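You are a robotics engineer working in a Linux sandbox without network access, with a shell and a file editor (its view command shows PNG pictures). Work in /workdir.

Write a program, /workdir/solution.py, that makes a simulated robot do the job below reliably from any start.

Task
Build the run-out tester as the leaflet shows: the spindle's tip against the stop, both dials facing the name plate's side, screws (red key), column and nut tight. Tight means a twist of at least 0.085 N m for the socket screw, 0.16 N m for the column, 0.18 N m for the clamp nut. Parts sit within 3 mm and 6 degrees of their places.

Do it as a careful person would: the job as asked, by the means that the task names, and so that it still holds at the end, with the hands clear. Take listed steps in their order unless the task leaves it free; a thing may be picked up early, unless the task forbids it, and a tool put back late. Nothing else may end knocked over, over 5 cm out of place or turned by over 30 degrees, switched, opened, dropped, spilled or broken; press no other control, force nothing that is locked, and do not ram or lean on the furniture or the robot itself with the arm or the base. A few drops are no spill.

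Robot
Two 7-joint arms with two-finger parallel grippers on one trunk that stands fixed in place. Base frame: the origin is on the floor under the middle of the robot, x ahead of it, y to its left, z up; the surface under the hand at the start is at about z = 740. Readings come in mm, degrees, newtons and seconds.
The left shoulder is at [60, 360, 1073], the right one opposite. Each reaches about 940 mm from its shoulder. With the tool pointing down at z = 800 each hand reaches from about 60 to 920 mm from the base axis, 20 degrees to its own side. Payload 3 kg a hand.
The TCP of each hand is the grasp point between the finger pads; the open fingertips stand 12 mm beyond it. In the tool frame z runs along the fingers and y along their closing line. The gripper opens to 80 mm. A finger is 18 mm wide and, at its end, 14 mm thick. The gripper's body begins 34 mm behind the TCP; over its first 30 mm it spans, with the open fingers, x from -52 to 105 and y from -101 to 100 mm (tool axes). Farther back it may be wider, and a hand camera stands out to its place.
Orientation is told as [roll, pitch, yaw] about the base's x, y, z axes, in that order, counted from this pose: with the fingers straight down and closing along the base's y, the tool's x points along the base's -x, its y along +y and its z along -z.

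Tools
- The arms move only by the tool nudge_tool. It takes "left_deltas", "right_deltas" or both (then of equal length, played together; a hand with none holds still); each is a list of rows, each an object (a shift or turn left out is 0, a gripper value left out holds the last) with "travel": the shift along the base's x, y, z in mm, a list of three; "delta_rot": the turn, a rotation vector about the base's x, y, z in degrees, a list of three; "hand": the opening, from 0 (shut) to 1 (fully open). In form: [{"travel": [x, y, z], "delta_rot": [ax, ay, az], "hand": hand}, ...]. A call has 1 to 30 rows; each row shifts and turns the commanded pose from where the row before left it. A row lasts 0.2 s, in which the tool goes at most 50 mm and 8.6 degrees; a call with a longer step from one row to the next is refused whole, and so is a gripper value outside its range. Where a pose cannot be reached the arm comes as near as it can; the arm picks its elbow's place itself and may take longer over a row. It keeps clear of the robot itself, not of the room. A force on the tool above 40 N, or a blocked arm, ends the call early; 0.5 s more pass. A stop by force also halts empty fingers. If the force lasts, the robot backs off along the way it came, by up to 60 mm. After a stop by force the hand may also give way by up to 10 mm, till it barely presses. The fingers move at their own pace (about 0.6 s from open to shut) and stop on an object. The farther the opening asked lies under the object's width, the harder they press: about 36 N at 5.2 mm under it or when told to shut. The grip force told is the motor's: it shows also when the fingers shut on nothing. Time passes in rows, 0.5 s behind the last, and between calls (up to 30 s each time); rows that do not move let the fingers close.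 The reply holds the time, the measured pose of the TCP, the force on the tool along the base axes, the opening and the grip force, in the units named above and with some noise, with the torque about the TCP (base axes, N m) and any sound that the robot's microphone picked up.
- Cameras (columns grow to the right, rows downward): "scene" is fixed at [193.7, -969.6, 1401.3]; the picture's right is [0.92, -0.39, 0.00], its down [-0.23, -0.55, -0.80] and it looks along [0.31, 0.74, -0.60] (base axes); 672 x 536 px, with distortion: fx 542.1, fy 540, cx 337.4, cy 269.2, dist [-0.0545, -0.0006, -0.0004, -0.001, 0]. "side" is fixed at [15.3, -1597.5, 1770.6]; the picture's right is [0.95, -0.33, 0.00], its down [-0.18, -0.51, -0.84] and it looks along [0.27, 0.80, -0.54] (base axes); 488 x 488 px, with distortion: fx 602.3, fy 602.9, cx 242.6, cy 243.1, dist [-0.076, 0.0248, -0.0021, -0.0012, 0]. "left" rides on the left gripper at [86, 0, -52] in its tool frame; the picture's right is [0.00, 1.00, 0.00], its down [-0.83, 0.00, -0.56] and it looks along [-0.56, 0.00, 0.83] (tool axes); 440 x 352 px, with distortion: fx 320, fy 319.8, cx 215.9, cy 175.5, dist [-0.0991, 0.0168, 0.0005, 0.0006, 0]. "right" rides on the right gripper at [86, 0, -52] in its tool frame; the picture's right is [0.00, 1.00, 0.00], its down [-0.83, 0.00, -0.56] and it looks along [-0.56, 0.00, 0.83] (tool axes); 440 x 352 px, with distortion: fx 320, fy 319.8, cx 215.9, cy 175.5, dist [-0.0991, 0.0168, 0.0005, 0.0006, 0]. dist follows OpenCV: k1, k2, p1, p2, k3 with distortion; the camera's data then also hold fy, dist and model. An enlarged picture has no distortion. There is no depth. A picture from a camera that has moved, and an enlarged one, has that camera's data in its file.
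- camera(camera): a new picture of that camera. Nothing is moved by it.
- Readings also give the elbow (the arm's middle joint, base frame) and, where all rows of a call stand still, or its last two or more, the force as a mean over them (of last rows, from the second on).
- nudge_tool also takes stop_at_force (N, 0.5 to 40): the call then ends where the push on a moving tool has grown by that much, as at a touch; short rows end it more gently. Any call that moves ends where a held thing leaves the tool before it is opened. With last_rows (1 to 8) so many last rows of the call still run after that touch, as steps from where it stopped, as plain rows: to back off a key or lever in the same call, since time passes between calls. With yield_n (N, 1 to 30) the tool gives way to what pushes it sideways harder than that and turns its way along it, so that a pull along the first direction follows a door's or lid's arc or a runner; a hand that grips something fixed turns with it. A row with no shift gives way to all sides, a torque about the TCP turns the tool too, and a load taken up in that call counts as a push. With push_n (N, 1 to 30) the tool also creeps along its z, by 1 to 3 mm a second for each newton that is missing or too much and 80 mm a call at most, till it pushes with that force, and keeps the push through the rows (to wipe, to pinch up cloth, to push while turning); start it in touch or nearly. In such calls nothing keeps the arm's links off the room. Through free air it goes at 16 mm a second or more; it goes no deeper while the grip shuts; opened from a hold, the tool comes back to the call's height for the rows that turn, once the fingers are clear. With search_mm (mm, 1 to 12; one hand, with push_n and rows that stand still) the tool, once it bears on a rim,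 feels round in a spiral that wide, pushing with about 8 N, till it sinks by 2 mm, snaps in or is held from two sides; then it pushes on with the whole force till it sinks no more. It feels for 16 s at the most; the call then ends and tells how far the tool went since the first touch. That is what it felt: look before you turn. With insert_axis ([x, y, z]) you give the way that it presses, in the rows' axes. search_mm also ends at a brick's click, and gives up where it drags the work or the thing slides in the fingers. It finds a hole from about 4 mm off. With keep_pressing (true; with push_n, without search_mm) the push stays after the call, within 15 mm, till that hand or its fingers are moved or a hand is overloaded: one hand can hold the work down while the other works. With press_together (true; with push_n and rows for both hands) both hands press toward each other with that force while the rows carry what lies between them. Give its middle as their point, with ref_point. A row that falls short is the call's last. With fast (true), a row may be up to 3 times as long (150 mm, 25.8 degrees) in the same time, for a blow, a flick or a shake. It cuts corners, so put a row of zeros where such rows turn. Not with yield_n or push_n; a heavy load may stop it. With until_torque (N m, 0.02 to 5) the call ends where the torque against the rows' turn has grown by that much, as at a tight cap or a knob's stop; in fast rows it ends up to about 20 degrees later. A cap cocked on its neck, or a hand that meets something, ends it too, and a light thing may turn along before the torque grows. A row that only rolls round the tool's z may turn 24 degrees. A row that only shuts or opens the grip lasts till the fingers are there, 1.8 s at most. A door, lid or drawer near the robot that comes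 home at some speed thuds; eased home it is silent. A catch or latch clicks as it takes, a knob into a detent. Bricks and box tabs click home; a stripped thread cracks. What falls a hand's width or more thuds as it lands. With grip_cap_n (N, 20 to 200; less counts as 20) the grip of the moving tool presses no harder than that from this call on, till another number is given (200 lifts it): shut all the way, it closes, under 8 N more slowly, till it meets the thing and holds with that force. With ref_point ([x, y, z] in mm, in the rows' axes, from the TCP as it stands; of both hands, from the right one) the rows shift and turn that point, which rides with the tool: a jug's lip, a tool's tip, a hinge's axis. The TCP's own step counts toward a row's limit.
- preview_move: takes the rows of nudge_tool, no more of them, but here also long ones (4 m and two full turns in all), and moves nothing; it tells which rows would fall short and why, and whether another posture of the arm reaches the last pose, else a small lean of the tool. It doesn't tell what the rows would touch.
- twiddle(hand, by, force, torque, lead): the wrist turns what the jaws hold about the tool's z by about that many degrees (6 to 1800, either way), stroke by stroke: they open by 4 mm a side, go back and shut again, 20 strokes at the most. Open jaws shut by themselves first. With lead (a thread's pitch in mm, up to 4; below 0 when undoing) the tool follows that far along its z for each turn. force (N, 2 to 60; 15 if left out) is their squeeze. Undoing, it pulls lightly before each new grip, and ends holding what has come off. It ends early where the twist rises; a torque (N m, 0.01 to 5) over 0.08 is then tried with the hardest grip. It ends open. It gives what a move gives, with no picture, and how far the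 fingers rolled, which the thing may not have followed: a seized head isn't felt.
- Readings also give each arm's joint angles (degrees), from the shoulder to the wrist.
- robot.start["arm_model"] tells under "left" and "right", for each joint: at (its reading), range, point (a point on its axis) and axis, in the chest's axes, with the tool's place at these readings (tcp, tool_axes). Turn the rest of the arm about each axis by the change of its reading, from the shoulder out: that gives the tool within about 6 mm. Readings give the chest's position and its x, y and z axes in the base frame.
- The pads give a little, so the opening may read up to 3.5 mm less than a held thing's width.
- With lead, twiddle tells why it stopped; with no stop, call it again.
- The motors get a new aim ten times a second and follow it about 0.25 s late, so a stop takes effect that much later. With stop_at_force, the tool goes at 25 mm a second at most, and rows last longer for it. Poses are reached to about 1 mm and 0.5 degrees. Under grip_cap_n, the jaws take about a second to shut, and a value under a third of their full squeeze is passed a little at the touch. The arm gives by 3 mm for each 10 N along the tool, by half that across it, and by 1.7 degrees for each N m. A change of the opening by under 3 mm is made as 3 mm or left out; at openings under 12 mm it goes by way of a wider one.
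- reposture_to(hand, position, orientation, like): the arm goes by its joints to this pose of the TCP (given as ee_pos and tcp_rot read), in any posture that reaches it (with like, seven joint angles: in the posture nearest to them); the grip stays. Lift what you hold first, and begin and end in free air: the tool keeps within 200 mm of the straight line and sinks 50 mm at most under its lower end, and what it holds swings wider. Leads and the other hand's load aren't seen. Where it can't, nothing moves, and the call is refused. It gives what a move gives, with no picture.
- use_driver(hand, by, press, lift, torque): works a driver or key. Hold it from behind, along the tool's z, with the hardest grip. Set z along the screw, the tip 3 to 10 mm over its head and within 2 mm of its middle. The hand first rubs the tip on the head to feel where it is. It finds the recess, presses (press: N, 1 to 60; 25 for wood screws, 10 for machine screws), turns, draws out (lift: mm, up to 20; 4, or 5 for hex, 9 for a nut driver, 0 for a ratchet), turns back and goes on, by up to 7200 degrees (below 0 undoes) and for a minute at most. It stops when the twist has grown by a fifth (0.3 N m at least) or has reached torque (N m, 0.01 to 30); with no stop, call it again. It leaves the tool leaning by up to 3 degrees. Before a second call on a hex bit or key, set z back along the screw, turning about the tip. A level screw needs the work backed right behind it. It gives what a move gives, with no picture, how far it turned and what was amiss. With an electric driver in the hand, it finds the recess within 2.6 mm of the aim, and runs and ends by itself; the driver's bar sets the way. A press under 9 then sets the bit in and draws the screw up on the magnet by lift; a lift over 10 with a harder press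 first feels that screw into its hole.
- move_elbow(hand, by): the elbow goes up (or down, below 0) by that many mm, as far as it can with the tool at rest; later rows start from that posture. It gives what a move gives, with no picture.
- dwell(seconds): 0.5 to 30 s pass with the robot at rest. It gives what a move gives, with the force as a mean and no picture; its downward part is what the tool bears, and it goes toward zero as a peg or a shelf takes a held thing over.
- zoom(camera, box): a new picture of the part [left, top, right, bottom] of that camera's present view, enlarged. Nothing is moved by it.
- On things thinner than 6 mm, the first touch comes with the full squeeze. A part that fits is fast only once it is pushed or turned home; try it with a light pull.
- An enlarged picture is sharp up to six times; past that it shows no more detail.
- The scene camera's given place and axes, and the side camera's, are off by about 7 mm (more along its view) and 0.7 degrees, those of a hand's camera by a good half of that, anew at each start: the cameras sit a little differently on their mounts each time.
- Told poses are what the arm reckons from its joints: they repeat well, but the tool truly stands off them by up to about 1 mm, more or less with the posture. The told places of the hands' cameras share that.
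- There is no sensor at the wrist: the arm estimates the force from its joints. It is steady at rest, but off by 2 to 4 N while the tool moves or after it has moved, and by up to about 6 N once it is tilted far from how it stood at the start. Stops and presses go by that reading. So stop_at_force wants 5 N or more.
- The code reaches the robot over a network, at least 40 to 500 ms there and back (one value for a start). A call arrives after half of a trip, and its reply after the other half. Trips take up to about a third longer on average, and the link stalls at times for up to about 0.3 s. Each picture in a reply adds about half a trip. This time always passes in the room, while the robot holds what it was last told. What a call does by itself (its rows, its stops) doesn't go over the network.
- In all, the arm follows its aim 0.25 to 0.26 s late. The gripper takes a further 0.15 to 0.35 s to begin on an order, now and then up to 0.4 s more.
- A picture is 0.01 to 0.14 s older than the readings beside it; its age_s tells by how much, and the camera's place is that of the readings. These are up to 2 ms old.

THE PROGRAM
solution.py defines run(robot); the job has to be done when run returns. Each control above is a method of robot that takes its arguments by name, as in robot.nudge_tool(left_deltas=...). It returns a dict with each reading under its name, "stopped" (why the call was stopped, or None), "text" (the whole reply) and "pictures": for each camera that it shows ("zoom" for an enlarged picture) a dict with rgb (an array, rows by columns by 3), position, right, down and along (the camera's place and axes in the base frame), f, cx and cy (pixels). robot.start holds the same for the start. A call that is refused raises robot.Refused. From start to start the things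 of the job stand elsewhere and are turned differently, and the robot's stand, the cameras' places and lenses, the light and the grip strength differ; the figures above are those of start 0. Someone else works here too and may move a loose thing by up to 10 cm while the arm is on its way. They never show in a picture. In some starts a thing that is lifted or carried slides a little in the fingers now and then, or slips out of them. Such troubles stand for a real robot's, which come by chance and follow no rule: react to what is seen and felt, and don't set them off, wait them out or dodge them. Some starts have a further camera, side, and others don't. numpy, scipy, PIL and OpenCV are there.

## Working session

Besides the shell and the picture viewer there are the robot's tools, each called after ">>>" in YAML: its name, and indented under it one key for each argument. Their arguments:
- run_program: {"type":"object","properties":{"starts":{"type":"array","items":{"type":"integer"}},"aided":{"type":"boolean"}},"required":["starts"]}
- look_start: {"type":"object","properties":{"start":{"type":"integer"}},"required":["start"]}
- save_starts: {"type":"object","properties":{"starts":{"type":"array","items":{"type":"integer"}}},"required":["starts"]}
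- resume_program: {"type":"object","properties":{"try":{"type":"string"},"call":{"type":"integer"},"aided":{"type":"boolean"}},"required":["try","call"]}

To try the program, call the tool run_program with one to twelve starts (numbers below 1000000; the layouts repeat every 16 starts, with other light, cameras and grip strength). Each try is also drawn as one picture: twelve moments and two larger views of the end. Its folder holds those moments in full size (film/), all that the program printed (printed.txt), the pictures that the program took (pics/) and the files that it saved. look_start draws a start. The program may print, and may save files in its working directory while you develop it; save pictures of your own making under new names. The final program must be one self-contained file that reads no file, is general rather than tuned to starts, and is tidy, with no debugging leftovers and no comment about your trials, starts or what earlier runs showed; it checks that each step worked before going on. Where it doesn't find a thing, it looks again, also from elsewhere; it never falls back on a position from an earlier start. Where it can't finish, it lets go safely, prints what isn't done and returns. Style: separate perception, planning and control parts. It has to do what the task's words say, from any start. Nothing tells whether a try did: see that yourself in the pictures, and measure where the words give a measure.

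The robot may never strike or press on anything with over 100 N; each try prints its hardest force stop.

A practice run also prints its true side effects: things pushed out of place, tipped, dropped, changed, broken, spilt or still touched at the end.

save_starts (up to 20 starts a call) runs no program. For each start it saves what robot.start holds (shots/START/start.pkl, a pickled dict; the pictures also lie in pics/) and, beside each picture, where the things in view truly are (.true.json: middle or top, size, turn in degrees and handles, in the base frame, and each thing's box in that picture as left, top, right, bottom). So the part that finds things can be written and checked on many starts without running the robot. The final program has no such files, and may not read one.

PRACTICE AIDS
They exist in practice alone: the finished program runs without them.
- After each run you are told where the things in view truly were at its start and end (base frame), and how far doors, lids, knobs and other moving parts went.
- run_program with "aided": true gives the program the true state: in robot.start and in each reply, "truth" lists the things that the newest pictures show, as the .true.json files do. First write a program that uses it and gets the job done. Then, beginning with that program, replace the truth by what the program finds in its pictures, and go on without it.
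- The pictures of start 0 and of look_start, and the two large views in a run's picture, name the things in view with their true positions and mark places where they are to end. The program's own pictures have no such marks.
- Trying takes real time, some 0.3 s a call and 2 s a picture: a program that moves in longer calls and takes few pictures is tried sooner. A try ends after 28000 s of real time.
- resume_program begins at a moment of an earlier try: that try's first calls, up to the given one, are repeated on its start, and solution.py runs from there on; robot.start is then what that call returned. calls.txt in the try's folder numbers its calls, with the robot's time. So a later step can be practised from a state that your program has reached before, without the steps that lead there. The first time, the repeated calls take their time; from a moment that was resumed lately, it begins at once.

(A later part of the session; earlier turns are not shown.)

```bash
cd /workdir && ls -la . src dev && wc -l src/*.py
```

```text
.:
total 64
drwxr-xr-x  8 agent agent  4096 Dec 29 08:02 .
drwxr-xr-x 22 root  root   4096 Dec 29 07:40 ..
drwxr-xr-x  2 agent agent  4096 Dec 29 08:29 dev
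drwxr-xr-x  2 agent agent  4096 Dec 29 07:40 pics
drwxr-xr-x 25 agent agent  4096 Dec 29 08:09 runs
drwxr-xr-x 18 agent agent  4096 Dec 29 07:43 shots
-rw-r--r--  1 agent agent 24721 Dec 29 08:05 solution.py
drwxr-xr-x  2 agent agent  4096 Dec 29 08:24 src
drwxr-xr-x  3 agent agent  4096 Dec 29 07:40 start0

dev:
total 60
drwxr-xr-x 2 agent agent 4096 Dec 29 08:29 .
drwxr-xr-x 8 agent agent 4096 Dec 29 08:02 ..
-rw-r--r-- 1 agent agent  301 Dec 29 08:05 build.py
-rw-r--r-- 1 agent agent 2181 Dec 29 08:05 collect.py
-rw-r--r-- 1 agent agent  989 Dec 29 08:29 dbg.py
-rw-r--r-- 1 agent agent 1925 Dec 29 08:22 lib.py
-rw-r--r-- 1 agent agent 8606 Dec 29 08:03 measure.py
-rw-r--r-- 1 agent agent 1652 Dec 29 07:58 mini.py
-rw-r--r-- 1 agent agent  896 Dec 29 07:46 mont.py
-rw-r--r-- 1 agent agent  457 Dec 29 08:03 mount0.pkl
-rwxr-xr-x 1 agent agent  272 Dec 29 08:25 par.sh
-rw-r--r-- 1 agent agent  693 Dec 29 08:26 show.py
-rw-r--r-- 1 agent agent 2637 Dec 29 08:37 t_fix.py

src:
total 84
drwxr-xr-x 2 agent agent  4096 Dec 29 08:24 .
drwxr-xr-x 8 agent agent  4096 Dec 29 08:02 ..
-rw-r--r-- 1 agent agent   300 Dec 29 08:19 00_head.py
-rw-r--r-- 1 agent agent 11428 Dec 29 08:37 10_geometry.py
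-rw-r--r-- 1 agent agent  7202 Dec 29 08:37 20_models.py
-rw-r--r-- 1 agent agent 10544 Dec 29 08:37 30_view.py
-rw-r--r-- 1 agent agent  6028 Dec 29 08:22 35_fit.py
-rw-r--r-- 1 agent agent 18521 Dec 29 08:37 40_search.py
-rw-r--r-- 1 agent agent  4141 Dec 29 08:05 50_kinematics.py
-rw-r--r-- 1 agent agent  2780 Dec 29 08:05 70_control.py
   10 src/00_head.py
  265 src/10_geometry.py
  143 src/20_models.py
  213 src/30_view.py
  110 src/35_fit.py
  334 src/40_search.py
   79 src/50_kinematics.py
   64 src/70_control.py
 1218 total
```

```bash
cd /workdir && cat src/00_head.py src/10_geometry.py src/20_models.py
```

```text
"""Builds the run-out tester with two arms and their hand cameras."""

import itertools
from dataclasses import dataclass, field
from functools import cached_property, lru_cache

import cv2
import numpy as np
from scipy.spatial import ConvexHull, cKDTree
from scipy.spatial.transform import Rotation
# ======================================================================================
# Geometry: poses are 4 x 4 matrices, lengths millimetres, angles degrees
# ======================================================================================

X, Y, Z = np.eye(3)


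def unit(v):
    v = np.asarray(v, float)
    return v / np.maximum(np.linalg.norm(v, axis=-1, keepdims=True), 1e-12)


def turn(axis, degrees):
    """The rotation matrix of a turn about an axis."""
    return cv2.Rodrigues(unit(axis) * np.radians(degrees))[0]


def rotvec(R):
    return Rotation.from_matrix(R).as_rotvec(degrees=True)


def angle_between(a, b):
    return float(np.degrees(np.arccos(np.clip(unit(a) @ unit(b), -1, 1))))


def pose(p=(0, 0, 0), R=None):
    T = np.eye(4)
    T[:3, 3] = p
    if R is not None:
        T[:3, :3] = R
    return T


def spin(axis, degrees):
    """The pose that is only a turn."""
    return pose(R=turn(axis, degrees))


def frame(z, x):
    """The rotation whose z axis is z and whose x axis is as near to x as can be."""
    z = unit(z)
    x = np.asarray(x, float) - z * (z @ x)
    if np.linalg.norm(x) < 1e-6:
        x = np.cross(z, X if abs(z[0]) < 0.9 else Y)
    x = unit(x)
    return np.column_stack([x, np.cross(z, x), z])


def inverse(T):
    return pose(-T[:3, :3].T @ T[:3, 3], T[:3, :3].T)


def apply(T, points):
    return np.asarray(points, float) @ T[:3, :3].T + T[:3, 3]


def shifted(T, d):
    """The pose moved by d along the base's axes."""
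    return pose(T[:3, 3] + d, T[:3, :3])


def twisted(T, step, about):
    """The pose moved by step[:3] and turned by step[3:] (radians) about a point."""
    R = cv2.Rodrigues(np.asarray(step[3:], float))[0]
    return pose(R @ (T[:3, 3] - about) + about + step[:3], R @ T[:3, :3])


def gap(A, B):
    """The distance and the angle between two poses."""
    cosine = (np.trace(A[:3, :3].T @ B[:3, :3]) - 1) / 2
    return float(np.linalg.norm(A[:3, 3] - B[:3, 3])), float(np.degrees(np.arccos(np.clip(cosine, -1, 1))))


def heading(v):
    return float(np.degrees(np.arctan2(v[1], v[0])))


def rectangle(xs, ys, z):
    return np.array([[xs[0], ys[0], z], [xs[1], ys[0], z], [xs[1], ys[1], z], [xs[0], ys[1], z]], float)


def thinned(points, step):
    """One point for each cell of a grid."""
    return points[np.unique(np.floor(points / step).astype(int), axis=0, return_index=True)[1]]


def scatter(triangles, count):
    """Points spread evenly over triangles, and the number of the triangle that each lies on."""
    a, b, c = triangles.transpose(1, 0, 2)
    areas = np.cumsum(np.linalg.norm(np.cross(b - a, c - a), axis=1))
    k = np.arange(count) + 0.5
    on = np.searchsorted(areas, k / count * areas[-1])
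    u, v = np.sqrt(k * 0.754878 % 1)[:, None], (k * 0.569840 % 1)[:, None]
    return a[on] * (1 - u) + b[on] * u * (1 - v) + c[on] * u * v, on


class Shape:
    """A rigid thing: edges and coloured spots for the cameras, convex solids for sight lines and room."""

    FACETS = 14

    def __init__(self, spacing, colour):
        self.spacing, self.colour = spacing, colour
        self.points, self.tangents = np.zeros((0, 3)), np.zeros((0, 3))
        self.limb_centres, self.limb_axes, self.limb_radii = np.zeros((0, 3)), np.zeros((0, 3)), np.zeros(0)
        self.planes, self.first_plane = np.zeros((0, 4)), []
        self.solids, self.holes = [], []

    def paint(self, colour):
        """Sets the colour of the solids that are added next."""
        self.colour = colour
        return self

    def _steps(self, length, least=1):
        n = max(least, int(round(length / self.spacing)))
        return (np.arange(n) + 0.5) / n

    def _edge(self, points, tangents):
        self.points = np.vstack([self.points, points])
        self.tangents = np.vstack([self.tangents, np.broadcast_to(tangents, np.shape(points))])

    def solid(self, corners):
        hull = ConvexHull(corners)
        self.first_plane.append(len(self.planes))
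        self.planes = np.vstack([self.planes, np.unique(hull.equations.round(4), axis=0)])
        self.solids.append((hull, self.colour))
        return self

    def line(self, a, b):
        a, b = np.asarray(a, float), np.asarray(b, float)
        self._edge(a + np.outer(self._steps(np.linalg.norm(b - a)), b - a), unit(b - a))
        return self

    def loop(self, corners):
        for a, b in zip(corners, np.roll(corners, -1, axis=0)):
            self.line(a, b)
        return self

    def circle(self, centre, radius, axis=Z):
        R = frame(axis, X)
        a = 2 * np.pi * self._steps(2 * np.pi * radius, least=12)
        self._edge(centre + radius * (np.outer(np.cos(a), R[:, 0]) + np.outer(np.sin(a), R[:, 1])),
                   np.outer(-np.sin(a), R[:, 0]) + np.outer(np.cos(a), R[:, 1]))
        return self

    def prism(self, outline, along, pieces=None):
        """An outline swept along a vector; pieces lists its convex parts by corner numbers."""
        outline = np.asarray(outline, float)
        self.loop(outline).loop(outline + along)
        for corner in outline:
            self.line(corner, corner + along)
        for piece in pieces or [range(len(outline))]:
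            self.solid(np.vstack([outline[list(piece)], outline[list(piece)] + along]))
        return self

    def box(self, xs, ys, zs):
        return self.prism(rectangle(xs, ys, zs[0]), Z * (zs[1] - zs[0]))

    def turned(self, *sections, centre=(0, 0, 0), axis=Z):
        """Coaxial cylinders, each as (radius, from, to, chamfer at from, chamfer at to)."""
        R, centre = frame(axis, X), np.asarray(centre, float)
        a = 2 * np.pi * np.arange(self.FACETS) / self.FACETS
        ring = np.outer(np.cos(a), R[:, 0]) + np.outer(np.sin(a), R[:, 1])
        for radius, z0, z1, c0, c1 in sections:
            for r, z in ((radius - c0 / 2, z0 + c0 / 2), (radius - c1 / 2, z1 - c1 / 2)):
                self.circle(centre + z * R[:, 2], r, axis)
            rims = [(radius - c0, z0), (radius, z0 + c0), (radius, z1 - c1), (radius - c1, z1)]
            self.solid(np.vstack([centre + z * R[:, 2] + r * ring for r, z in rims]))
            self.sides(centre + (z0 + c0) * R[:, 2], centre + (z1 - c1) * R[:, 2], radius)
        return self

    def sides(self, a, b, radius):
        """The two outlines of a cylinder from a to b, which depend on where it is seen from."""
        centres = a + np.outer(self._steps(np.linalg.norm(b - a)), b - a)
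        for side in (radius, -radius):
            self.limb_centres = np.vstack([self.limb_centres, centres])
            self.limb_axes = np.vstack([self.limb_axes, np.tile(unit(b - a), (len(centres), 1))])
            self.limb_radii = np.append(self.limb_radii, np.full(len(centres), side))
        return self

    def rounded_box(self, xs, ys, zs, radius):
        inner = np.array(list(itertools.product(*((low + radius, high - radius) for low, high in (xs, ys, zs)))))
        for a, b in itertools.combinations(inner, 2):
            if np.count_nonzero(a - b) == 1:
                self.sides(a, b, radius)
        ways = unit([way for way in itertools.product((-1, 0, 1), repeat=3) if any(way)])
        return self.solid((inner[:, None] + radius * ways).reshape(-1, 3))

    def hole(self, centre, radius):
        self.holes.append((np.asarray(centre, float), radius))
        return self.circle(self.holes[-1][0], radius)

    @cached_property
    def corners(self):
        return np.vstack([hull.points[hull.vertices] for hull, _ in self.solids])

    @cached_property
    def centre(self):
        return (self.corners.min(0) + self.corners.max(0)) / 2

    @cached_property
    def radius(self):
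        return float(np.linalg.norm(self.corners - self.centre, axis=1).max())

    @cached_property
    def skin(self):
        """Points all over the surface, some 3 mm apart on small things, and on all edges."""
        step = 3.0 if self.radius < 100 else 6.0
        faces = [scatter(hull.points[hull.simplices], int(2 * hull.area / step ** 2))[0] for hull, _ in self.solids]
        return np.vstack([thinned(np.vstack(faces), step), thinned(np.vstack([self.corners, self.points]), 2.0)])

    @cached_property
    def spots(self):
        """Spots on the outside: their places, normals and colours, and the area that each stands for."""
        triangles = np.vstack([hull.points[hull.simplices] for hull, _ in self.solids])
        normals = np.vstack([hull.equations[:, :3] for hull, _ in self.solids])
        colours = np.concatenate([np.full(len(hull.simplices), colour) for hull, colour in self.solids])
        points, on = scatter(triangles, 360)
        outside = self.distance(points + 0.1 * normals[on]) > 0.05
        area = sum(hull.area for hull, _ in self.solids) / len(points)
        return points[outside], normals[on][outside], colours[on][outside], area

    def outline(self, eye, stride=1):
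        """The edge points that show from eye, with their tangents; the sides of cylinders included."""
        ray = eye - self.limb_centres
        ray -= self.limb_axes * np.sum(ray * self.limb_axes, axis=1, keepdims=True)
        sine = np.clip(np.abs(self.limb_radii) / (np.linalg.norm(ray, axis=1) + 1e-9), 0, 1)[:, None]
        ray = unit(ray)
        limbs = (self.limb_centres + np.abs(self.limb_radii)[:, None] * sine * ray
                 + self.limb_radii[:, None] * np.sqrt(1 - sine ** 2) * np.cross(self.limb_axes, ray))
        points = np.vstack([self.points, limbs])[::stride]
        tangents = np.vstack([self.tangents, self.limb_axes])[::stride]
        seen = ~self.hides(points, eye) & (np.abs(np.sum(unit(eye - points) * tangents, axis=1)) < 0.96)
        return points[seen], tangents[seen]

    def face(self, eye):
        """The spots that show from eye, with their colours and the areas that they cover."""
        points, normals, colours, area = self.spots
        facing = np.sum(unit(eye - points) * normals, axis=1)
        seen = facing > 0.1
        seen[seen] = ~self.hides(points[seen], eye)
        return points[seen], colours[seen], area * facing[seen]

    def halo(self, eye, points, tangents, width):
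        """Points a little outside the silhouette, beside those of the edge points that lie on it."""
        aside = width * unit(np.cross(points - eye, tangents))
        beside = np.vstack([points + aside, points - aside])
        return beside[~self.hides(beside + unit(beside - eye) * 2 * self.radius, eye, -0.6 * width)]

    def hides(self, points, eye, shrink=0.15, near=0.0):
        """Which points lie in or behind this shape as seen from eye; the first mm before eye are clear."""
        eye = eye + near * unit(points - eye)
        normals = self.planes[:, :3].astype(np.float32)
        depth = -(points.astype(np.float32) @ normals.T + (self.planes[:, 3] + shrink).astype(np.float32))
        slope = (eye - points).astype(np.float32) @ normals.T
        slope[np.abs(slope) < 1e-6] = 1e-6
        t = depth / slope
        enter = np.maximum.reduceat(np.where(slope < 0, t, 0), self.first_plane, axis=1)
        leave = np.minimum.reduceat(np.where(slope > 0, t, 1), self.first_plane, axis=1)
        return (leave > enter).any(axis=1)

    def distance(self, points):
        """A lower bound of the points' distance from the shape, negative inside."""
        d = points @ self.planes[:, :3].T + self.planes[:, 3]
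        return np.maximum.reduceat(d, self.first_plane, axis=1).min(axis=1)
# ======================================================================================
# Models: the kit, its surroundings and the hand. A part's z axis points up once it is built in
# ======================================================================================

DARK, LIGHT, GREEN, GOLD, BLUE, RED, WOOD, BENCH, GREY = COLOURS = range(9)

TABLE_Z, BOARD_Z, BASE_Z = 740.0, 750.0, 762.0
POCKET_XS, POCKET_DEPTH, VEE_Y, SCREW_Y = (-50.0, 38.0), 5.0, -22.0, -51.0
COLUMN_XY, ROD_XY, STOP_XY = (-6.0, 48.0), (-6.0, 14.0), (-72.5, VEE_Y)


def base_shape():
    shape = Shape(3, GREY).box((-100, 100), (-75, 75), (-14, 0)).box((-104, 104), (-79, 79), (-22, -14))
    shape.spacing = 1.5
    for x in POCKET_XS:
        shape.loop(rectangle((x - 7.3, x + 7.3), (-60.3, -6.7), 0))
    for xy, radius in ((COLUMN_XY, 4.9), (ROD_XY, 4.1), (STOP_XY, 4.1)):
        shape.hole((*xy, 0), radius)
    return shape


def vee_board_shape():
    shape = Shape(4, WOOD).box((-135, 135), (-155, 155), (-10, 0))
    shape.box((-110, 110), (11, 39), (0, 20.5)).box((60, 110), (-104, -76), (0, 50))
    for x, ys in itertools.product((-50, 34), ((94, 104.5), (115.5, 126))):
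        shape.box((x - 4, x + 4), ys, (0, 25))
    shape.spacing = 2
    return shape.hole((-85, 25, 20.5), 3.3).hole((-35, 25, 20.5), 3.3)


def gauge_board_shape():
    shape = Shape(4, WOOD).box((-135, 135), (-155, 155), (-10, 0))
    shape.box((-110, 110), (96.5, 124.5), (0, 46)).box((50, 110), (2, 38), (0, 16.5))
    for x in (-86.5, -20):
        shape.box((x - 4, x + 4), (-135, -50.5), (0, 10))
    shape.spacing = 2
    for x, y, radius, height in ((0, 20, 8, 12), (-70, 20, 3.5, 5), (80.5, -90.5, 3.5, 5)):
        shape.turned((radius, 0, height, 0, 0), centre=(x, y, 0))
    for centre, radius in (((-70, 110.5, 46), 4.5), ((0, 110.5, 46), 4.5), ((80, 20, 16.5), 5.4)):
        shape.hole(centre, radius)
    return shape


def leaflet_shape():
    sheet = rectangle((-210, 210), (0, 297), 0) @ turn(X, 63).T
    return Shape(8, GREY).loop(sheet).solid(np.vstack([sheet, rectangle((-210, 210), (0, 135), 0)]))


def vee_shape():
    profile = [(15, 0), (15, 34), (7, 34), (0, 27), (-7, 34), (-15, 34), (-15, 9.4), (-38, 9.4), (-38, 0)]
    shape = Shape(1.2, GREEN).prism([(-7, y, z) for y, z in profile], X * 14, [(0, 1, 2, 3), (0, 3, 4, 5, 6), (0, 6, 7, 8)])
    return shape.circle(np.array([0, -29, 9.4]), 3.3).circle(np.array([0, -29, 0]), 3.3)


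def arm_shape():
    outline = [(-16, 16), (16, 16), (16, -60), (36, -60), (36, -80), (-36, -80), (-36, -60), (-16, -60)]
    shape = Shape(2, BLUE).prism([(x, y, 0) for x, y in outline], Z * 12, [(0, 1, 2, 7), (3, 4, 5, 6)])
    for (x, y, radius), z in itertools.product(((0, 0, 9.3), (0, -34, 4.3), (-23, -70, 4.2), (23, -70, 4.2)), (0, 12)):
        shape.circle(np.array([x, y, z]), radius)
    return shape


def dial_shape():
    shape = Shape(1.5, LIGHT).turned((20, -9, 6.6, 0.7, 0), (18.8, 8.5, 9.2, 0, 0), axis=-Y)
    shape.turned((7, -26, -19, 0.4, 0), (4, -48, -26, 0.8, 0), (1.6, -68, -48, 1, 0))
    return shape.paint(DARK).turned((21, 6.6, 9, 0, 0.4), axis=-Y).turned((3.25, 19.5, 28, 0, 0.5))


def key_shape():
    return Shape(2, RED).rounded_box((-33, 33), (-7.5, 7.5), (97, 112), 4).paint(DARK).turned((2.6, 0, 97, 0, 0))


def ring_shape(colour, bore, *sections):
    shape = Shape(1.2, colour).turned(*sections)
    return shape.circle(Z * sections[0][1], bore).circle(Z * sections[-1][2], bore)


@dataclass(eq=False)
class Kind:
    """A sort of thing. round: alike all round its z axis; flip: an axis about which half a turn changes nothing."""
    name: str
    shape: Shape
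    colour: int
    count: int = 1
    round: bool = False
    flip: np.ndarray = None

    def likenesses(self, T):
        """The poses that look just like T, the most upright first; turns of a round thing are left out."""
        if self.flip is None:
            return [T]
        flipped = T @ pose(self.shape.centre) @ spin(self.flip, 180) @ pose(-self.shape.centre)
        return [T, flipped] if T[2, 2] >= flipped[2, 2] - 1e-9 else [flipped, T]


BASE = Kind("base", base_shape(), GREY)
VEE_BOARD = Kind("vee board", vee_board_shape(), WOOD)
GAUGE_BOARD = Kind("gauge board", gauge_board_shape(), WOOD)
LEAFLET = Kind("leaflet", leaflet_shape(), GREY)
VEE = Kind("vee block", vee_shape(), GREEN, count=2)
SCREW = Kind("socket screw", Shape(0.7, DARK).turned((2.85, 0, 16, 0.8, 0), (4.95, 16, 22, 0.3, 0.5)),
             DARK, count=2, round=True)
KEY = Kind("key", key_shape(), RED, flip=Z)
ROD = Kind("guide rod", Shape(1.5, LIGHT).turned((4, 0, 100, 1, 1)), LIGHT, round=True, flip=X)
STOP = Kind("end stop", Shape(1.2, GOLD).turned((4, 0, 14, 1, 0), (6, 14, 52, 0, 0.8)), GOLD, round=True)
SPINDLE = Kind("spindle", Shape(1.5, LIGHT).turned((4, 0, 114, 1, 0), (5.9, 114, 140, 0.5, 1)), LIGHT, round=True)
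COLUMN = Kind("column", Shape(1.5, LIGHT).turned((4.8, -12.5, 0, 1, 0), (14.3, 0, 12, 0.7, 0.7), (9, 12, 73, 0, 1),
                                                 (3.8, 73, 94, 0, 1)), LIGHT, round=True)
SLEEVE = Kind("sleeve", ring_shape(DARK, 9.4, (14, 0, 50, 0.6, 0.6)), DARK, round=True, flip=X)
ARM = Kind("gauge arm", arm_shape(), BLUE, flip=Y)
WASHER = Kind("washer", ring_shape(GOLD, 4.4, (14, 0, 8, 0.6, 0.6)), GOLD, round=True, flip=X)
NUT = Kind("clamp nut", ring_shape(DARK, 4.1, (10, 0, 5, 0.5, 0), (16.2, 5, 20, 0.7, 0.7)), DARK, round=True)
DIAL = Kind("dial", dial_shape(), LIGHT, count=2)
PARTS = (ARM, KEY, VEE, STOP, WASHER, DIAL, COLUMN, SPINDLE, ROD, SLEEVE, NUT, SCREW)

# Where the boards hold a part when it is stowed.
HOLDERS = {
    KEY: [(VEE_BOARD, pose((85, -90, 0)))],
    ROD: [(VEE_BOARD, pose((85, 25, 0)))],
    STOP: [(VEE_BOARD, pose((25, 25, 6)))],
    SPINDLE: [(VEE_BOARD, pose((-70, 110, 20), frame(X, Y)))],
    SCREW: [(VEE_BOARD, pose((x, 25, 4.5))) for x in (-85, -35)],
    ARM: [(GAUGE_BOARD, pose((-20, -92.5, 10), turn(Z, -90)))],
    COLUMN: [(GAUGE_BOARD, pose((80, 20, 16.5)))],
    DIAL: [(GAUGE_BOARD, pose((x, 110.5, 72), turn(Z, yaw))) for x in (-70, 0) for yaw in (0, 180)],
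}


@lru_cache(maxsize=None)
def hand_shape(opening):
    """The gripper, its camera and the last link, in the tool's frame."""
    shape = Shape(3, DARK)
    for sign in (-1, 1):
        def slab(half_x, inner, outer, z):
            return rectangle((-half_x, half_x), (sign * (opening / 2 + inner), sign * (opening / 2 + outer)), z)
        shape.solid(np.vstack([slab(6.5, 0, 13, 12), slab(9, 0, 14.5, 9.5), slab(9, 0, 14.5, -6)]))
        shape.solid(np.vstack([slab(9, 6, 14.5, -6), slab(10.5, 16, 26, -23)]))
        shape.solid(np.vstack([slab(10.5, 11, 26, -23), slab(10.5, 11, 26, -34)]))
    shape.box((-21, 21), (-102, 102), (-100, -34)).box((-52, -21), (-15, 15), (-100, -40))
    shape.solid(np.array([(x, y, z) for y in (-14, 14) for x, z in ((90, -46), (112, -68), (96, -83), (73, -62))]))
    shape.solid(np.array([(x, y, z) for y in (-7, 7) for x, z in ((21, -89), (21, -104), (80, -66), (85, -78))]))
    shape.turned((46, -215, -100, 0, 0)).box((-15, 15), (-104, -60), (-122, -100))
    return shape.solid(np.vstack([rectangle((0, 100), (-32, 32), z) for z in (-148, -110)]) @ turn(Z, 135).T)
```

```bash
cd /workdir && cat src/30_view.py src/35_fit.py
```

```text
# ======================================================================================
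# Perception: pictures
# ======================================================================================

PIXEL_ORIGIN = 0.5
EDGE_CONTRAST = 5.0
DIRECTIONS = 8


@dataclass(eq=False)
class Thing:
    """Something in the room. T is its pose, or None while its place is not known."""
    kind: Kind
    T: np.ndarray = None
    score: float = 0.0

    @property
    def shape(self):
        return self.kind.shape

    @property
    def centre(self):
        return apply(self.T, self.shape.centre)


def ramp(x, low, high):
    return np.clip((x - low) / (high - low), 0, 1)


def colour_norm(d):
    """The size of a colour difference, with hue counting more than brightness."""
    grey = d.mean(axis=-1)
    return np.sqrt(grey ** 2 + 1.5 * ((d - grey[..., None]) ** 2).sum(axis=-1))


def edge_quality(along, across):
    """From 0 to 1: how surely a change of colour along a normal is an edge with that normal."""
    clean = np.maximum(along - 0.7 * across - 1.0, 0)
    return clean ** 2 / (clean ** 2 + EDGE_CONTRAST ** 2) * (0.7 + 0.3 * clean / (clean + 25))


def tints(rgb, blur):
    """Redness, greenness and brightness on a log scale; shade changes only the last."""
    r, g, b = np.moveaxis(np.log(cv2.GaussianBlur(rgb.astype(np.float32), (0, 0), blur) + 4), -1, 0)
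    return np.stack([r - b, g - (r + b) / 2, (r + g + b) / 3], axis=-1)


class Camera:
    """What is learnt about a hand's camera: its offset from the told place, and the bench's tint in it."""

    def __init__(self):
        self.mount = np.eye(4)
        self.bench = np.zeros(3, np.float32)

    def balance(self, rgb):
        """Takes the commonest tint in a wide picture as the bench's."""
        t = tints(rgb, 1.5).reshape(-1, 3)
        counts, reds, greens = np.histogram2d(t[:, 0], t[:, 1], (60, 60), ((-0.4, 0.8), (-0.25, 0.35)))
        i, j = np.unravel_index(cv2.GaussianBlur(counts, (0, 0), 1.5).argmax(), counts.shape)
        near = (np.abs(t[:, 0] - reds[i]) < 0.07) & (np.abs(t[:, 1] - greens[j]) < 0.035)
        self.bench = np.median(t[near], axis=0)


class View:
    """One picture with its camera. blockers are the robot's hands, as things."""

    def __init__(self, picture, camera, blockers=()):
        self.rgb, self.camera, self.blockers = np.asarray(picture["rgb"]), camera, list(blockers)
        u, _, vt = np.linalg.svd(np.column_stack([picture["right"], picture["down"], picture["along"]]))
        self.told = pose(picture["position"], u @ vt)
        self.f = np.array([picture["f"], picture.get("fy", picture["f"])], float)
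        self.c = np.array([picture["cx"], picture["cy"]], float)
        self.dist = np.asarray(picture.get("dist", np.zeros(5)), float)
        self.size = np.array(self.rgb.shape[1::-1])
        self.tones = np.sqrt(cv2.GaussianBlur(self.rgb.astype(np.float32), (0, 0), 0.7) + 6) * 16
        self.place()

    def place(self, correction=np.eye(4)):
        self.T = correction @ self.told @ self.camera.mount
        self.eye = self.T[:3, 3]

    def project(self, points):
        """Pixel positions of base-frame points; points behind the camera land far outside."""
        q = (points - self.eye) @ self.T[:3, :3]
        z = np.maximum(q[..., 2], 1e-3)
        x, y = q[..., 0] / z, q[..., 1] / z
        if self.dist.any():
            k1, k2, p1, p2, _ = self.dist
            r2 = np.minimum(x * x + y * y, 1.5)
            g = 1 + r2 * (k1 + r2 * k2)
            x, y = x * g + 2 * p1 * x * y + p2 * (r2 + 2 * x * x), y * g + p1 * (r2 + 2 * y * y) + 2 * p2 * x * y
        return np.clip(np.stack([x, y], axis=-1) * self.f + self.c - PIXEL_ORIGIN, -9999, 9999)

    def rays(self, pixels):
        K = np.array([[self.f[0], 0, self.c[0]], [0, self.f[1], self.c[1]], [0, 0, 1]])
        pixels = np.asarray(pixels, float).reshape(-1, 1, 2) + PIXEL_ORIGIN
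        xy = cv2.undistortPoints(pixels, K, self.dist)[:, 0]
        return unit(np.column_stack([xy, np.ones(len(xy))]) @ self.T[:3, :3].T)

    def on_level(self, pixels, z):
        """Where the sight lines of pixels meet a level plane."""
        rays = self.rays(pixels)
        return self.eye + rays * ((z - self.eye[2]) / np.minimum(rays[:, 2], -1e-3))[:, None]

    def inside(self, pixels, margin=0):
        return ((pixels >= margin) & (pixels <= self.size - 1 - margin)).all(axis=-1)

    def scale(self, point):
        """Pixels per millimetre at a point."""
        return self.f[0] / max((point - self.eye) @ self.T[:3, 2], 1.0)

    def sees(self, points, others=()):
        """Which points are in the picture and not behind the hands or other things."""
        seen = self.inside(self.project(points), 3)
        if seen.any():
            middle = points.mean(0)
            spread = np.linalg.norm(points - middle, axis=1).max()
            sight = unit(self.eye - middle)
            for thing, shrink in [(t, -1.0) for t in self.blockers] + [(t, 0.7) for t in others]:
                off = thing.centre - middle
                if seen.any() and np.linalg.norm(off - sight * max(off @ sight, 0)) < spread + thing.shape.radius:
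                    back = inverse(thing.T)
                    seen[seen] = ~thing.shape.hides(apply(back, points[seen]), apply(back, self.eye), shrink, 30.0)
        return seen

    def silhouette(self, things, grow=0):
        """A mask of the pixels that things cover, grown or shrunk by some pixels."""
        mask = np.zeros(self.size[::-1], np.uint8)
        for thing in things:
            for hull, _ in thing.shape.solids:
                corners = apply(thing.T, hull.points[hull.vertices])
                corners = corners[(corners - self.eye) @ self.T[:3, 2] > 25]
                if len(corners) > 2:
                    cv2.fillConvexPoly(mask, cv2.convexHull(np.rint(self.project(corners)).astype(np.int32)), 1)
        kernel = np.ones((2 * abs(int(grow)) + 1,) * 2, np.uint8)
        return (cv2.dilate if grow > 0 else cv2.erode)(mask, kernel).astype(bool)

    def colours(self, boards=()):
        """For each pixel and each colour, from 0 to 1: how much the pixel is of that colour."""
        red, green, bright = np.moveaxis(tints(self.rgb, 0.9 if self.dist.any() else 1.4) - self.camera.bench, -1, 0)
        wooden = self.silhouette(boards, -2)
        maps = np.zeros((*red.shape, len(COLOURS)), np.float32)
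        maps[..., GREEN] = ramp(green - 0.15 * red, 0.12, 0.32) * ramp(-red, -0.4, -0.1)
        maps[..., GOLD] = ramp(green, 0.04, 0.14) * ramp(red, 0.35, 0.7)
        maps[..., BLUE] = ramp(-red, 0.45, 0.75) * (1 - maps[..., GREEN])
        maps[..., RED] = ramp(-green, 0.2, 0.4) * ramp(red, 0.3, 0.6)
        plain = np.clip(1 - maps.sum(axis=-1), 0, 1)
        neutral = plain * np.where(wooden, ramp(-red, -0.38, -0.15), ramp(-red - green, 0.04, 0.15))
        maps[..., WOOD] = plain * ramp(red, 0.2, 0.38)
        maps[..., BENCH] = np.clip(plain - neutral - maps[..., WOOD], 0, 1) * ramp(bright, -1.2, -0.8)
        maps[..., GREY] = neutral
        maps[..., LIGHT] = np.maximum(neutral * ramp(bright, -1.0, -0.5), plain * ramp(bright, 0.5, 0.7))
        maps[..., DARK] = plain * ramp(-bright, 0.3, 0.7) * np.maximum(neutral, 0.6 * ramp(-bright, 1.2, 1.9))
        return maps

    def contrast(self, pixels, normals, reach, step):
        """Edge strength along the normals, from -reach to reach steps, and across them."""
        offsets = np.arange(-reach - 1, reach + 2) * step
        across = normals[:, ::-1] * (1, -1)
        image = self.tones if step <= 1 else cv2.GaussianBlur(self.tones, (0, 0), 0.5 * step)
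        lanes = [sample(image, (pixels + across * side * step)[:, None] + offsets[None, :, None] * normals[:, None])
                 for side in (-1, 0, 1)]
        mean = sum(lanes) / 3
        return colour_norm(mean[:, 2:] - mean[:, :-2]), colour_norm(lanes[2] - lanes[0])[:, 1:-1]


def sample(image, pixels):
    """An image's values at a grid of pixel positions."""
    u, v = pixels[..., 0].astype(np.float32), pixels[..., 1].astype(np.float32)
    planes = [image[..., i:i + 4] for i in range(0, image.shape[2], 4)] if image.ndim == 3 else [image]
    return np.dstack([cv2.remap(np.ascontiguousarray(plane), u, v, cv2.INTER_LINEAR, borderMode=cv2.BORDER_REPLICATE)
                      for plane in planes])


class Patch:
    """A view redrawn on a plane through the pose T, with res mm to a cell.

    layers holds, for each edge direction and then for each colour, how well each cell shows it."""

    def __init__(self, view, colours, covered, T, res, half):
        self.view, self.T, self.res, self.half = view, T, res, np.broadcast_to(half, 2)
        u, v = np.meshgrid(*(np.arange(-n, n + 1) * res for n in self.half))
        self.points = apply(T, np.dstack([u, v, 0 * u]))
        pixels = view.project(self.points)
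        blur = 0.4 * res * view.scale(T[:3, 3])
        soften = lambda image: cv2.GaussianBlur(image, (0, 0), blur) if blur > 0.7 else image
        self.valid = view.inside(pixels, 1) & (sample(covered.astype(np.float32), pixels)[..., 0] < 0.5)
        tones = sample(soften(view.tones), pixels)
        gain = 0.25 * max(1.0, 0.4 / blur) ** 0.7
        du, dv = (gain * cv2.Sobel(tones, cv2.CV_32F, *order) for order in ((1, 0), (0, 1)))
        angles = np.pi * np.arange(DIRECTIONS) / DIRECTIONS
        along = np.stack([colour_norm(du * np.float32(np.cos(a)) + dv * np.float32(np.sin(a))) for a in angles])
        strongest = along.max(axis=0)
        ridge = ramp(strongest / (cv2.blur(strongest, (5, 5)) + 1), 0.8, 1.3)
        edges = ridge * edge_quality(0.7 * along, np.roll(along, DIRECTIONS // 2, axis=0))
        edges = [0.3 * e + 0.7 * cv2.dilate(e, np.ones((3, 3), np.uint8)) for e in edges]
        self.layers = np.concatenate([edges, np.moveaxis(sample(soften(colours), pixels), -1, 0)])
        self.blank(~self.valid)

    def blank(self, cells):
        self.valid &= ~cells
        self.layers[:, cells] = 0.25

    def cells(self, points):
        """Where the sight lines of points cross the patch, in cells from its middle."""
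        back = inverse(self.T)
        eye, points = apply(back, self.view.eye), apply(back, points)
        return (eye[:2] + (points[..., :2] - eye[:2]) * eye[2] / (eye[2] - points[..., 2:])) / self.res


def direction_layer(along):
    """The layer that shows edges which run along these 2D vectors."""
    return np.rint(np.arctan2(along[..., 0], -along[..., 1]) * DIRECTIONS / np.pi).astype(int) % DIRECTIONS
# ======================================================================================
# Perception: the fit of a thing's edges to pictures
# ======================================================================================

class Matches:
    """The picture edges that lie within reach (mm) of a thing's edge points in one view."""

    def __init__(self, view, thing, reach, others=(), stride=1):
        self.view, T = view, thing.T
        local, tangents = thing.shape.outline(apply(inverse(T), view.eye), stride)
        points = apply(T, local)
        seen = view.sees(points, [other for other in others if other is not thing])
        self.local, points, tangents = local[seen], points[seen], tangents[seen] @ T[:3, :3].T
        self.count, self.share = len(points), seen.mean() if len(seen) else 0.0
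        if self.count < 4:
            return
        self.scale = view.scale(points.mean(0))
        self.reach = max(2.0, reach * self.scale)
        self.pixels = view.project(points)
        self.normals = unit(view.project(points + 0.1 * tangents) - self.pixels)[:, ::-1] * (1, -1)
        step = max(1.0, self.reach / 8, self.scale / 4)
        steps = int(np.ceil(self.reach / step)) + 1
        strength, across = view.contrast(self.pixels, self.normals, steps, step)
        before, middle, after = strength[:, :-2], strength[:, 1:-1], strength[:, 2:]
        fine = 0.5 * (before - after) / np.minimum(before - 2 * middle + after, -1e-6)
        self.offsets = (np.arange(1 - steps, steps) + np.clip(fine, -0.5, 0.5)) * step
        self.quality = ((middle >= before) & (middle > after)) * edge_quality(middle, across[:, 1:-1])

    def residuals(self, T):
        """For each point: the way to the likeliest edge in pixels, and the weight of that edge."""
        moved = np.sum((self.view.project(apply(T, self.local)) - self.pixels) * self.normals, axis=1)
        ways = self.offsets - moved[:, None]
        weights = self.quality / (1 + (ways / (0.6 * self.reach)) ** 2) ** 2
        best = weights.argmax(axis=1)[:, None]
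        return np.take_along_axis(ways, best, 1)[:, 0], np.take_along_axis(weights, best, 1)[:, 0]

    def jacobian(self, T, about):
        """How the points move along their normals with a small shift and turn about a point."""
        points = apply(T, self.local)
        q = (points - self.view.eye) @ self.view.T[:3, :3]
        n = self.normals * self.view.f / q[:, 2:]
        g = np.column_stack([n, -np.sum(n * q[:, :2], axis=1) / q[:, 2]]) @ self.view.T[:3, :3].T
        return np.hstack([g, np.cross(points - about, g)])

    @property
    def trust(self):
        """The weight of one pixel of residual: neighbouring points err together, and so do the models."""
        return 0.25 / (0.4 ** 2 + (0.15 * self.scale) ** 2 + (0.12 * self.reach) ** 2)


@dataclass
class Prior:
    """A belief that a pose is near T: the doubts (mm, degrees) along and about the axes R."""
    T: np.ndarray
    shift: tuple = (50, 50, 50)
    turn: tuple = (90, 90, 90)
    R: np.ndarray = field(default_factory=lambda: np.eye(3))

    def pull(self, T, point):
        """The stiffness, and the step back to the belief, for a pose that turns about its own point."""
        H = np.zeros((6, 6))
        H[:3, :3] = self.R / np.square(self.shift) @ self.R.T
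        H[3:, 3:] = self.R / np.radians(self.turn) ** 2 @ self.R.T
        turned = np.radians(rotvec(self.T[:3, :3] @ T[:3, :3].T))
        return H, np.concatenate([apply(self.T, point) - apply(T, point), turned])


def lying_flat(T):
    return Prior(T, (50, 50, 0.4), (0.05, 0.05, 90))


def fit(things, views, reaches, others=(), priors=None, cameras=(), stride=1):
    """Moves things, and the mounts of the cameras named, until their edges match the views."""
    priors = priors or [Prior(thing.T) for thing in things]
    size = 6 * (len(things) + len(cameras))
    block = lambda i: slice(6 * i, 6 * i + 6)
    for reach in reaches:
        matches = [(i, Matches(view, thing, reach, others, stride)) for i, thing in enumerate(things) for view in views]
        for _ in range(3):
            H, g = np.zeros((size, size)), np.zeros(size)
            for i, m in matches:
                if m.count >= 4:
                    T = things[i].T
                    J = np.zeros((m.count, size))
                    J[:, block(i)] = m.jacobian(T, things[i].centre)
                    if m.view.camera in cameras:
                        J[:, block(len(things) + cameras.index(m.view.camera))] = \
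                            -m.jacobian(T, m.view.eye) @ np.kron(np.eye(2), m.view.T[:3, :3])
                    ways, weights = m.residuals(T)
                    H += J.T @ (J * (m.trust * stride * weights)[:, None])
                    g += J.T @ (m.trust * stride * weights * ways)
            pulls = [prior.pull(thing.T, thing.shape.centre) for thing, prior in zip(things, priors)]
            pulls += [Prior(np.eye(4), (5, 5, 5), (0.5, 0.5, 0.5)).pull(camera.mount, 0 * Z) for camera in cameras]
            for i, (stiffness, back) in enumerate(pulls):
                H[block(i), block(i)] += stiffness + np.diag([0.05] * 3 + [10.0] * 3)
                g[block(i)] += stiffness @ back
            steps = np.linalg.solve(H, g).reshape(-1, 6)
            for thing, step in zip(things, steps):
                thing.T = twisted(thing.T, step, thing.centre)
            for camera, step in zip(cameras, steps[len(things):]):
                camera.mount = camera.mount @ twisted(np.eye(4), step, 0 * Z)
            for view in views if cameras else ():
                view.place()


def edge_score(thing, views, others=(), stride=1):
    """From 0 to 1: how well the edges that should show do show; and how many views' worth of them that is."""
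    matches = [m for m in (Matches(view, thing, 1.2, others, stride) for view in views) if m.count >= 4]
    shares = [m.share for m in matches]
    return sum(m.share * m.residuals(thing.T)[1].mean() for m in matches) / max(sum(shares), 1e-9), sum(shares)
```

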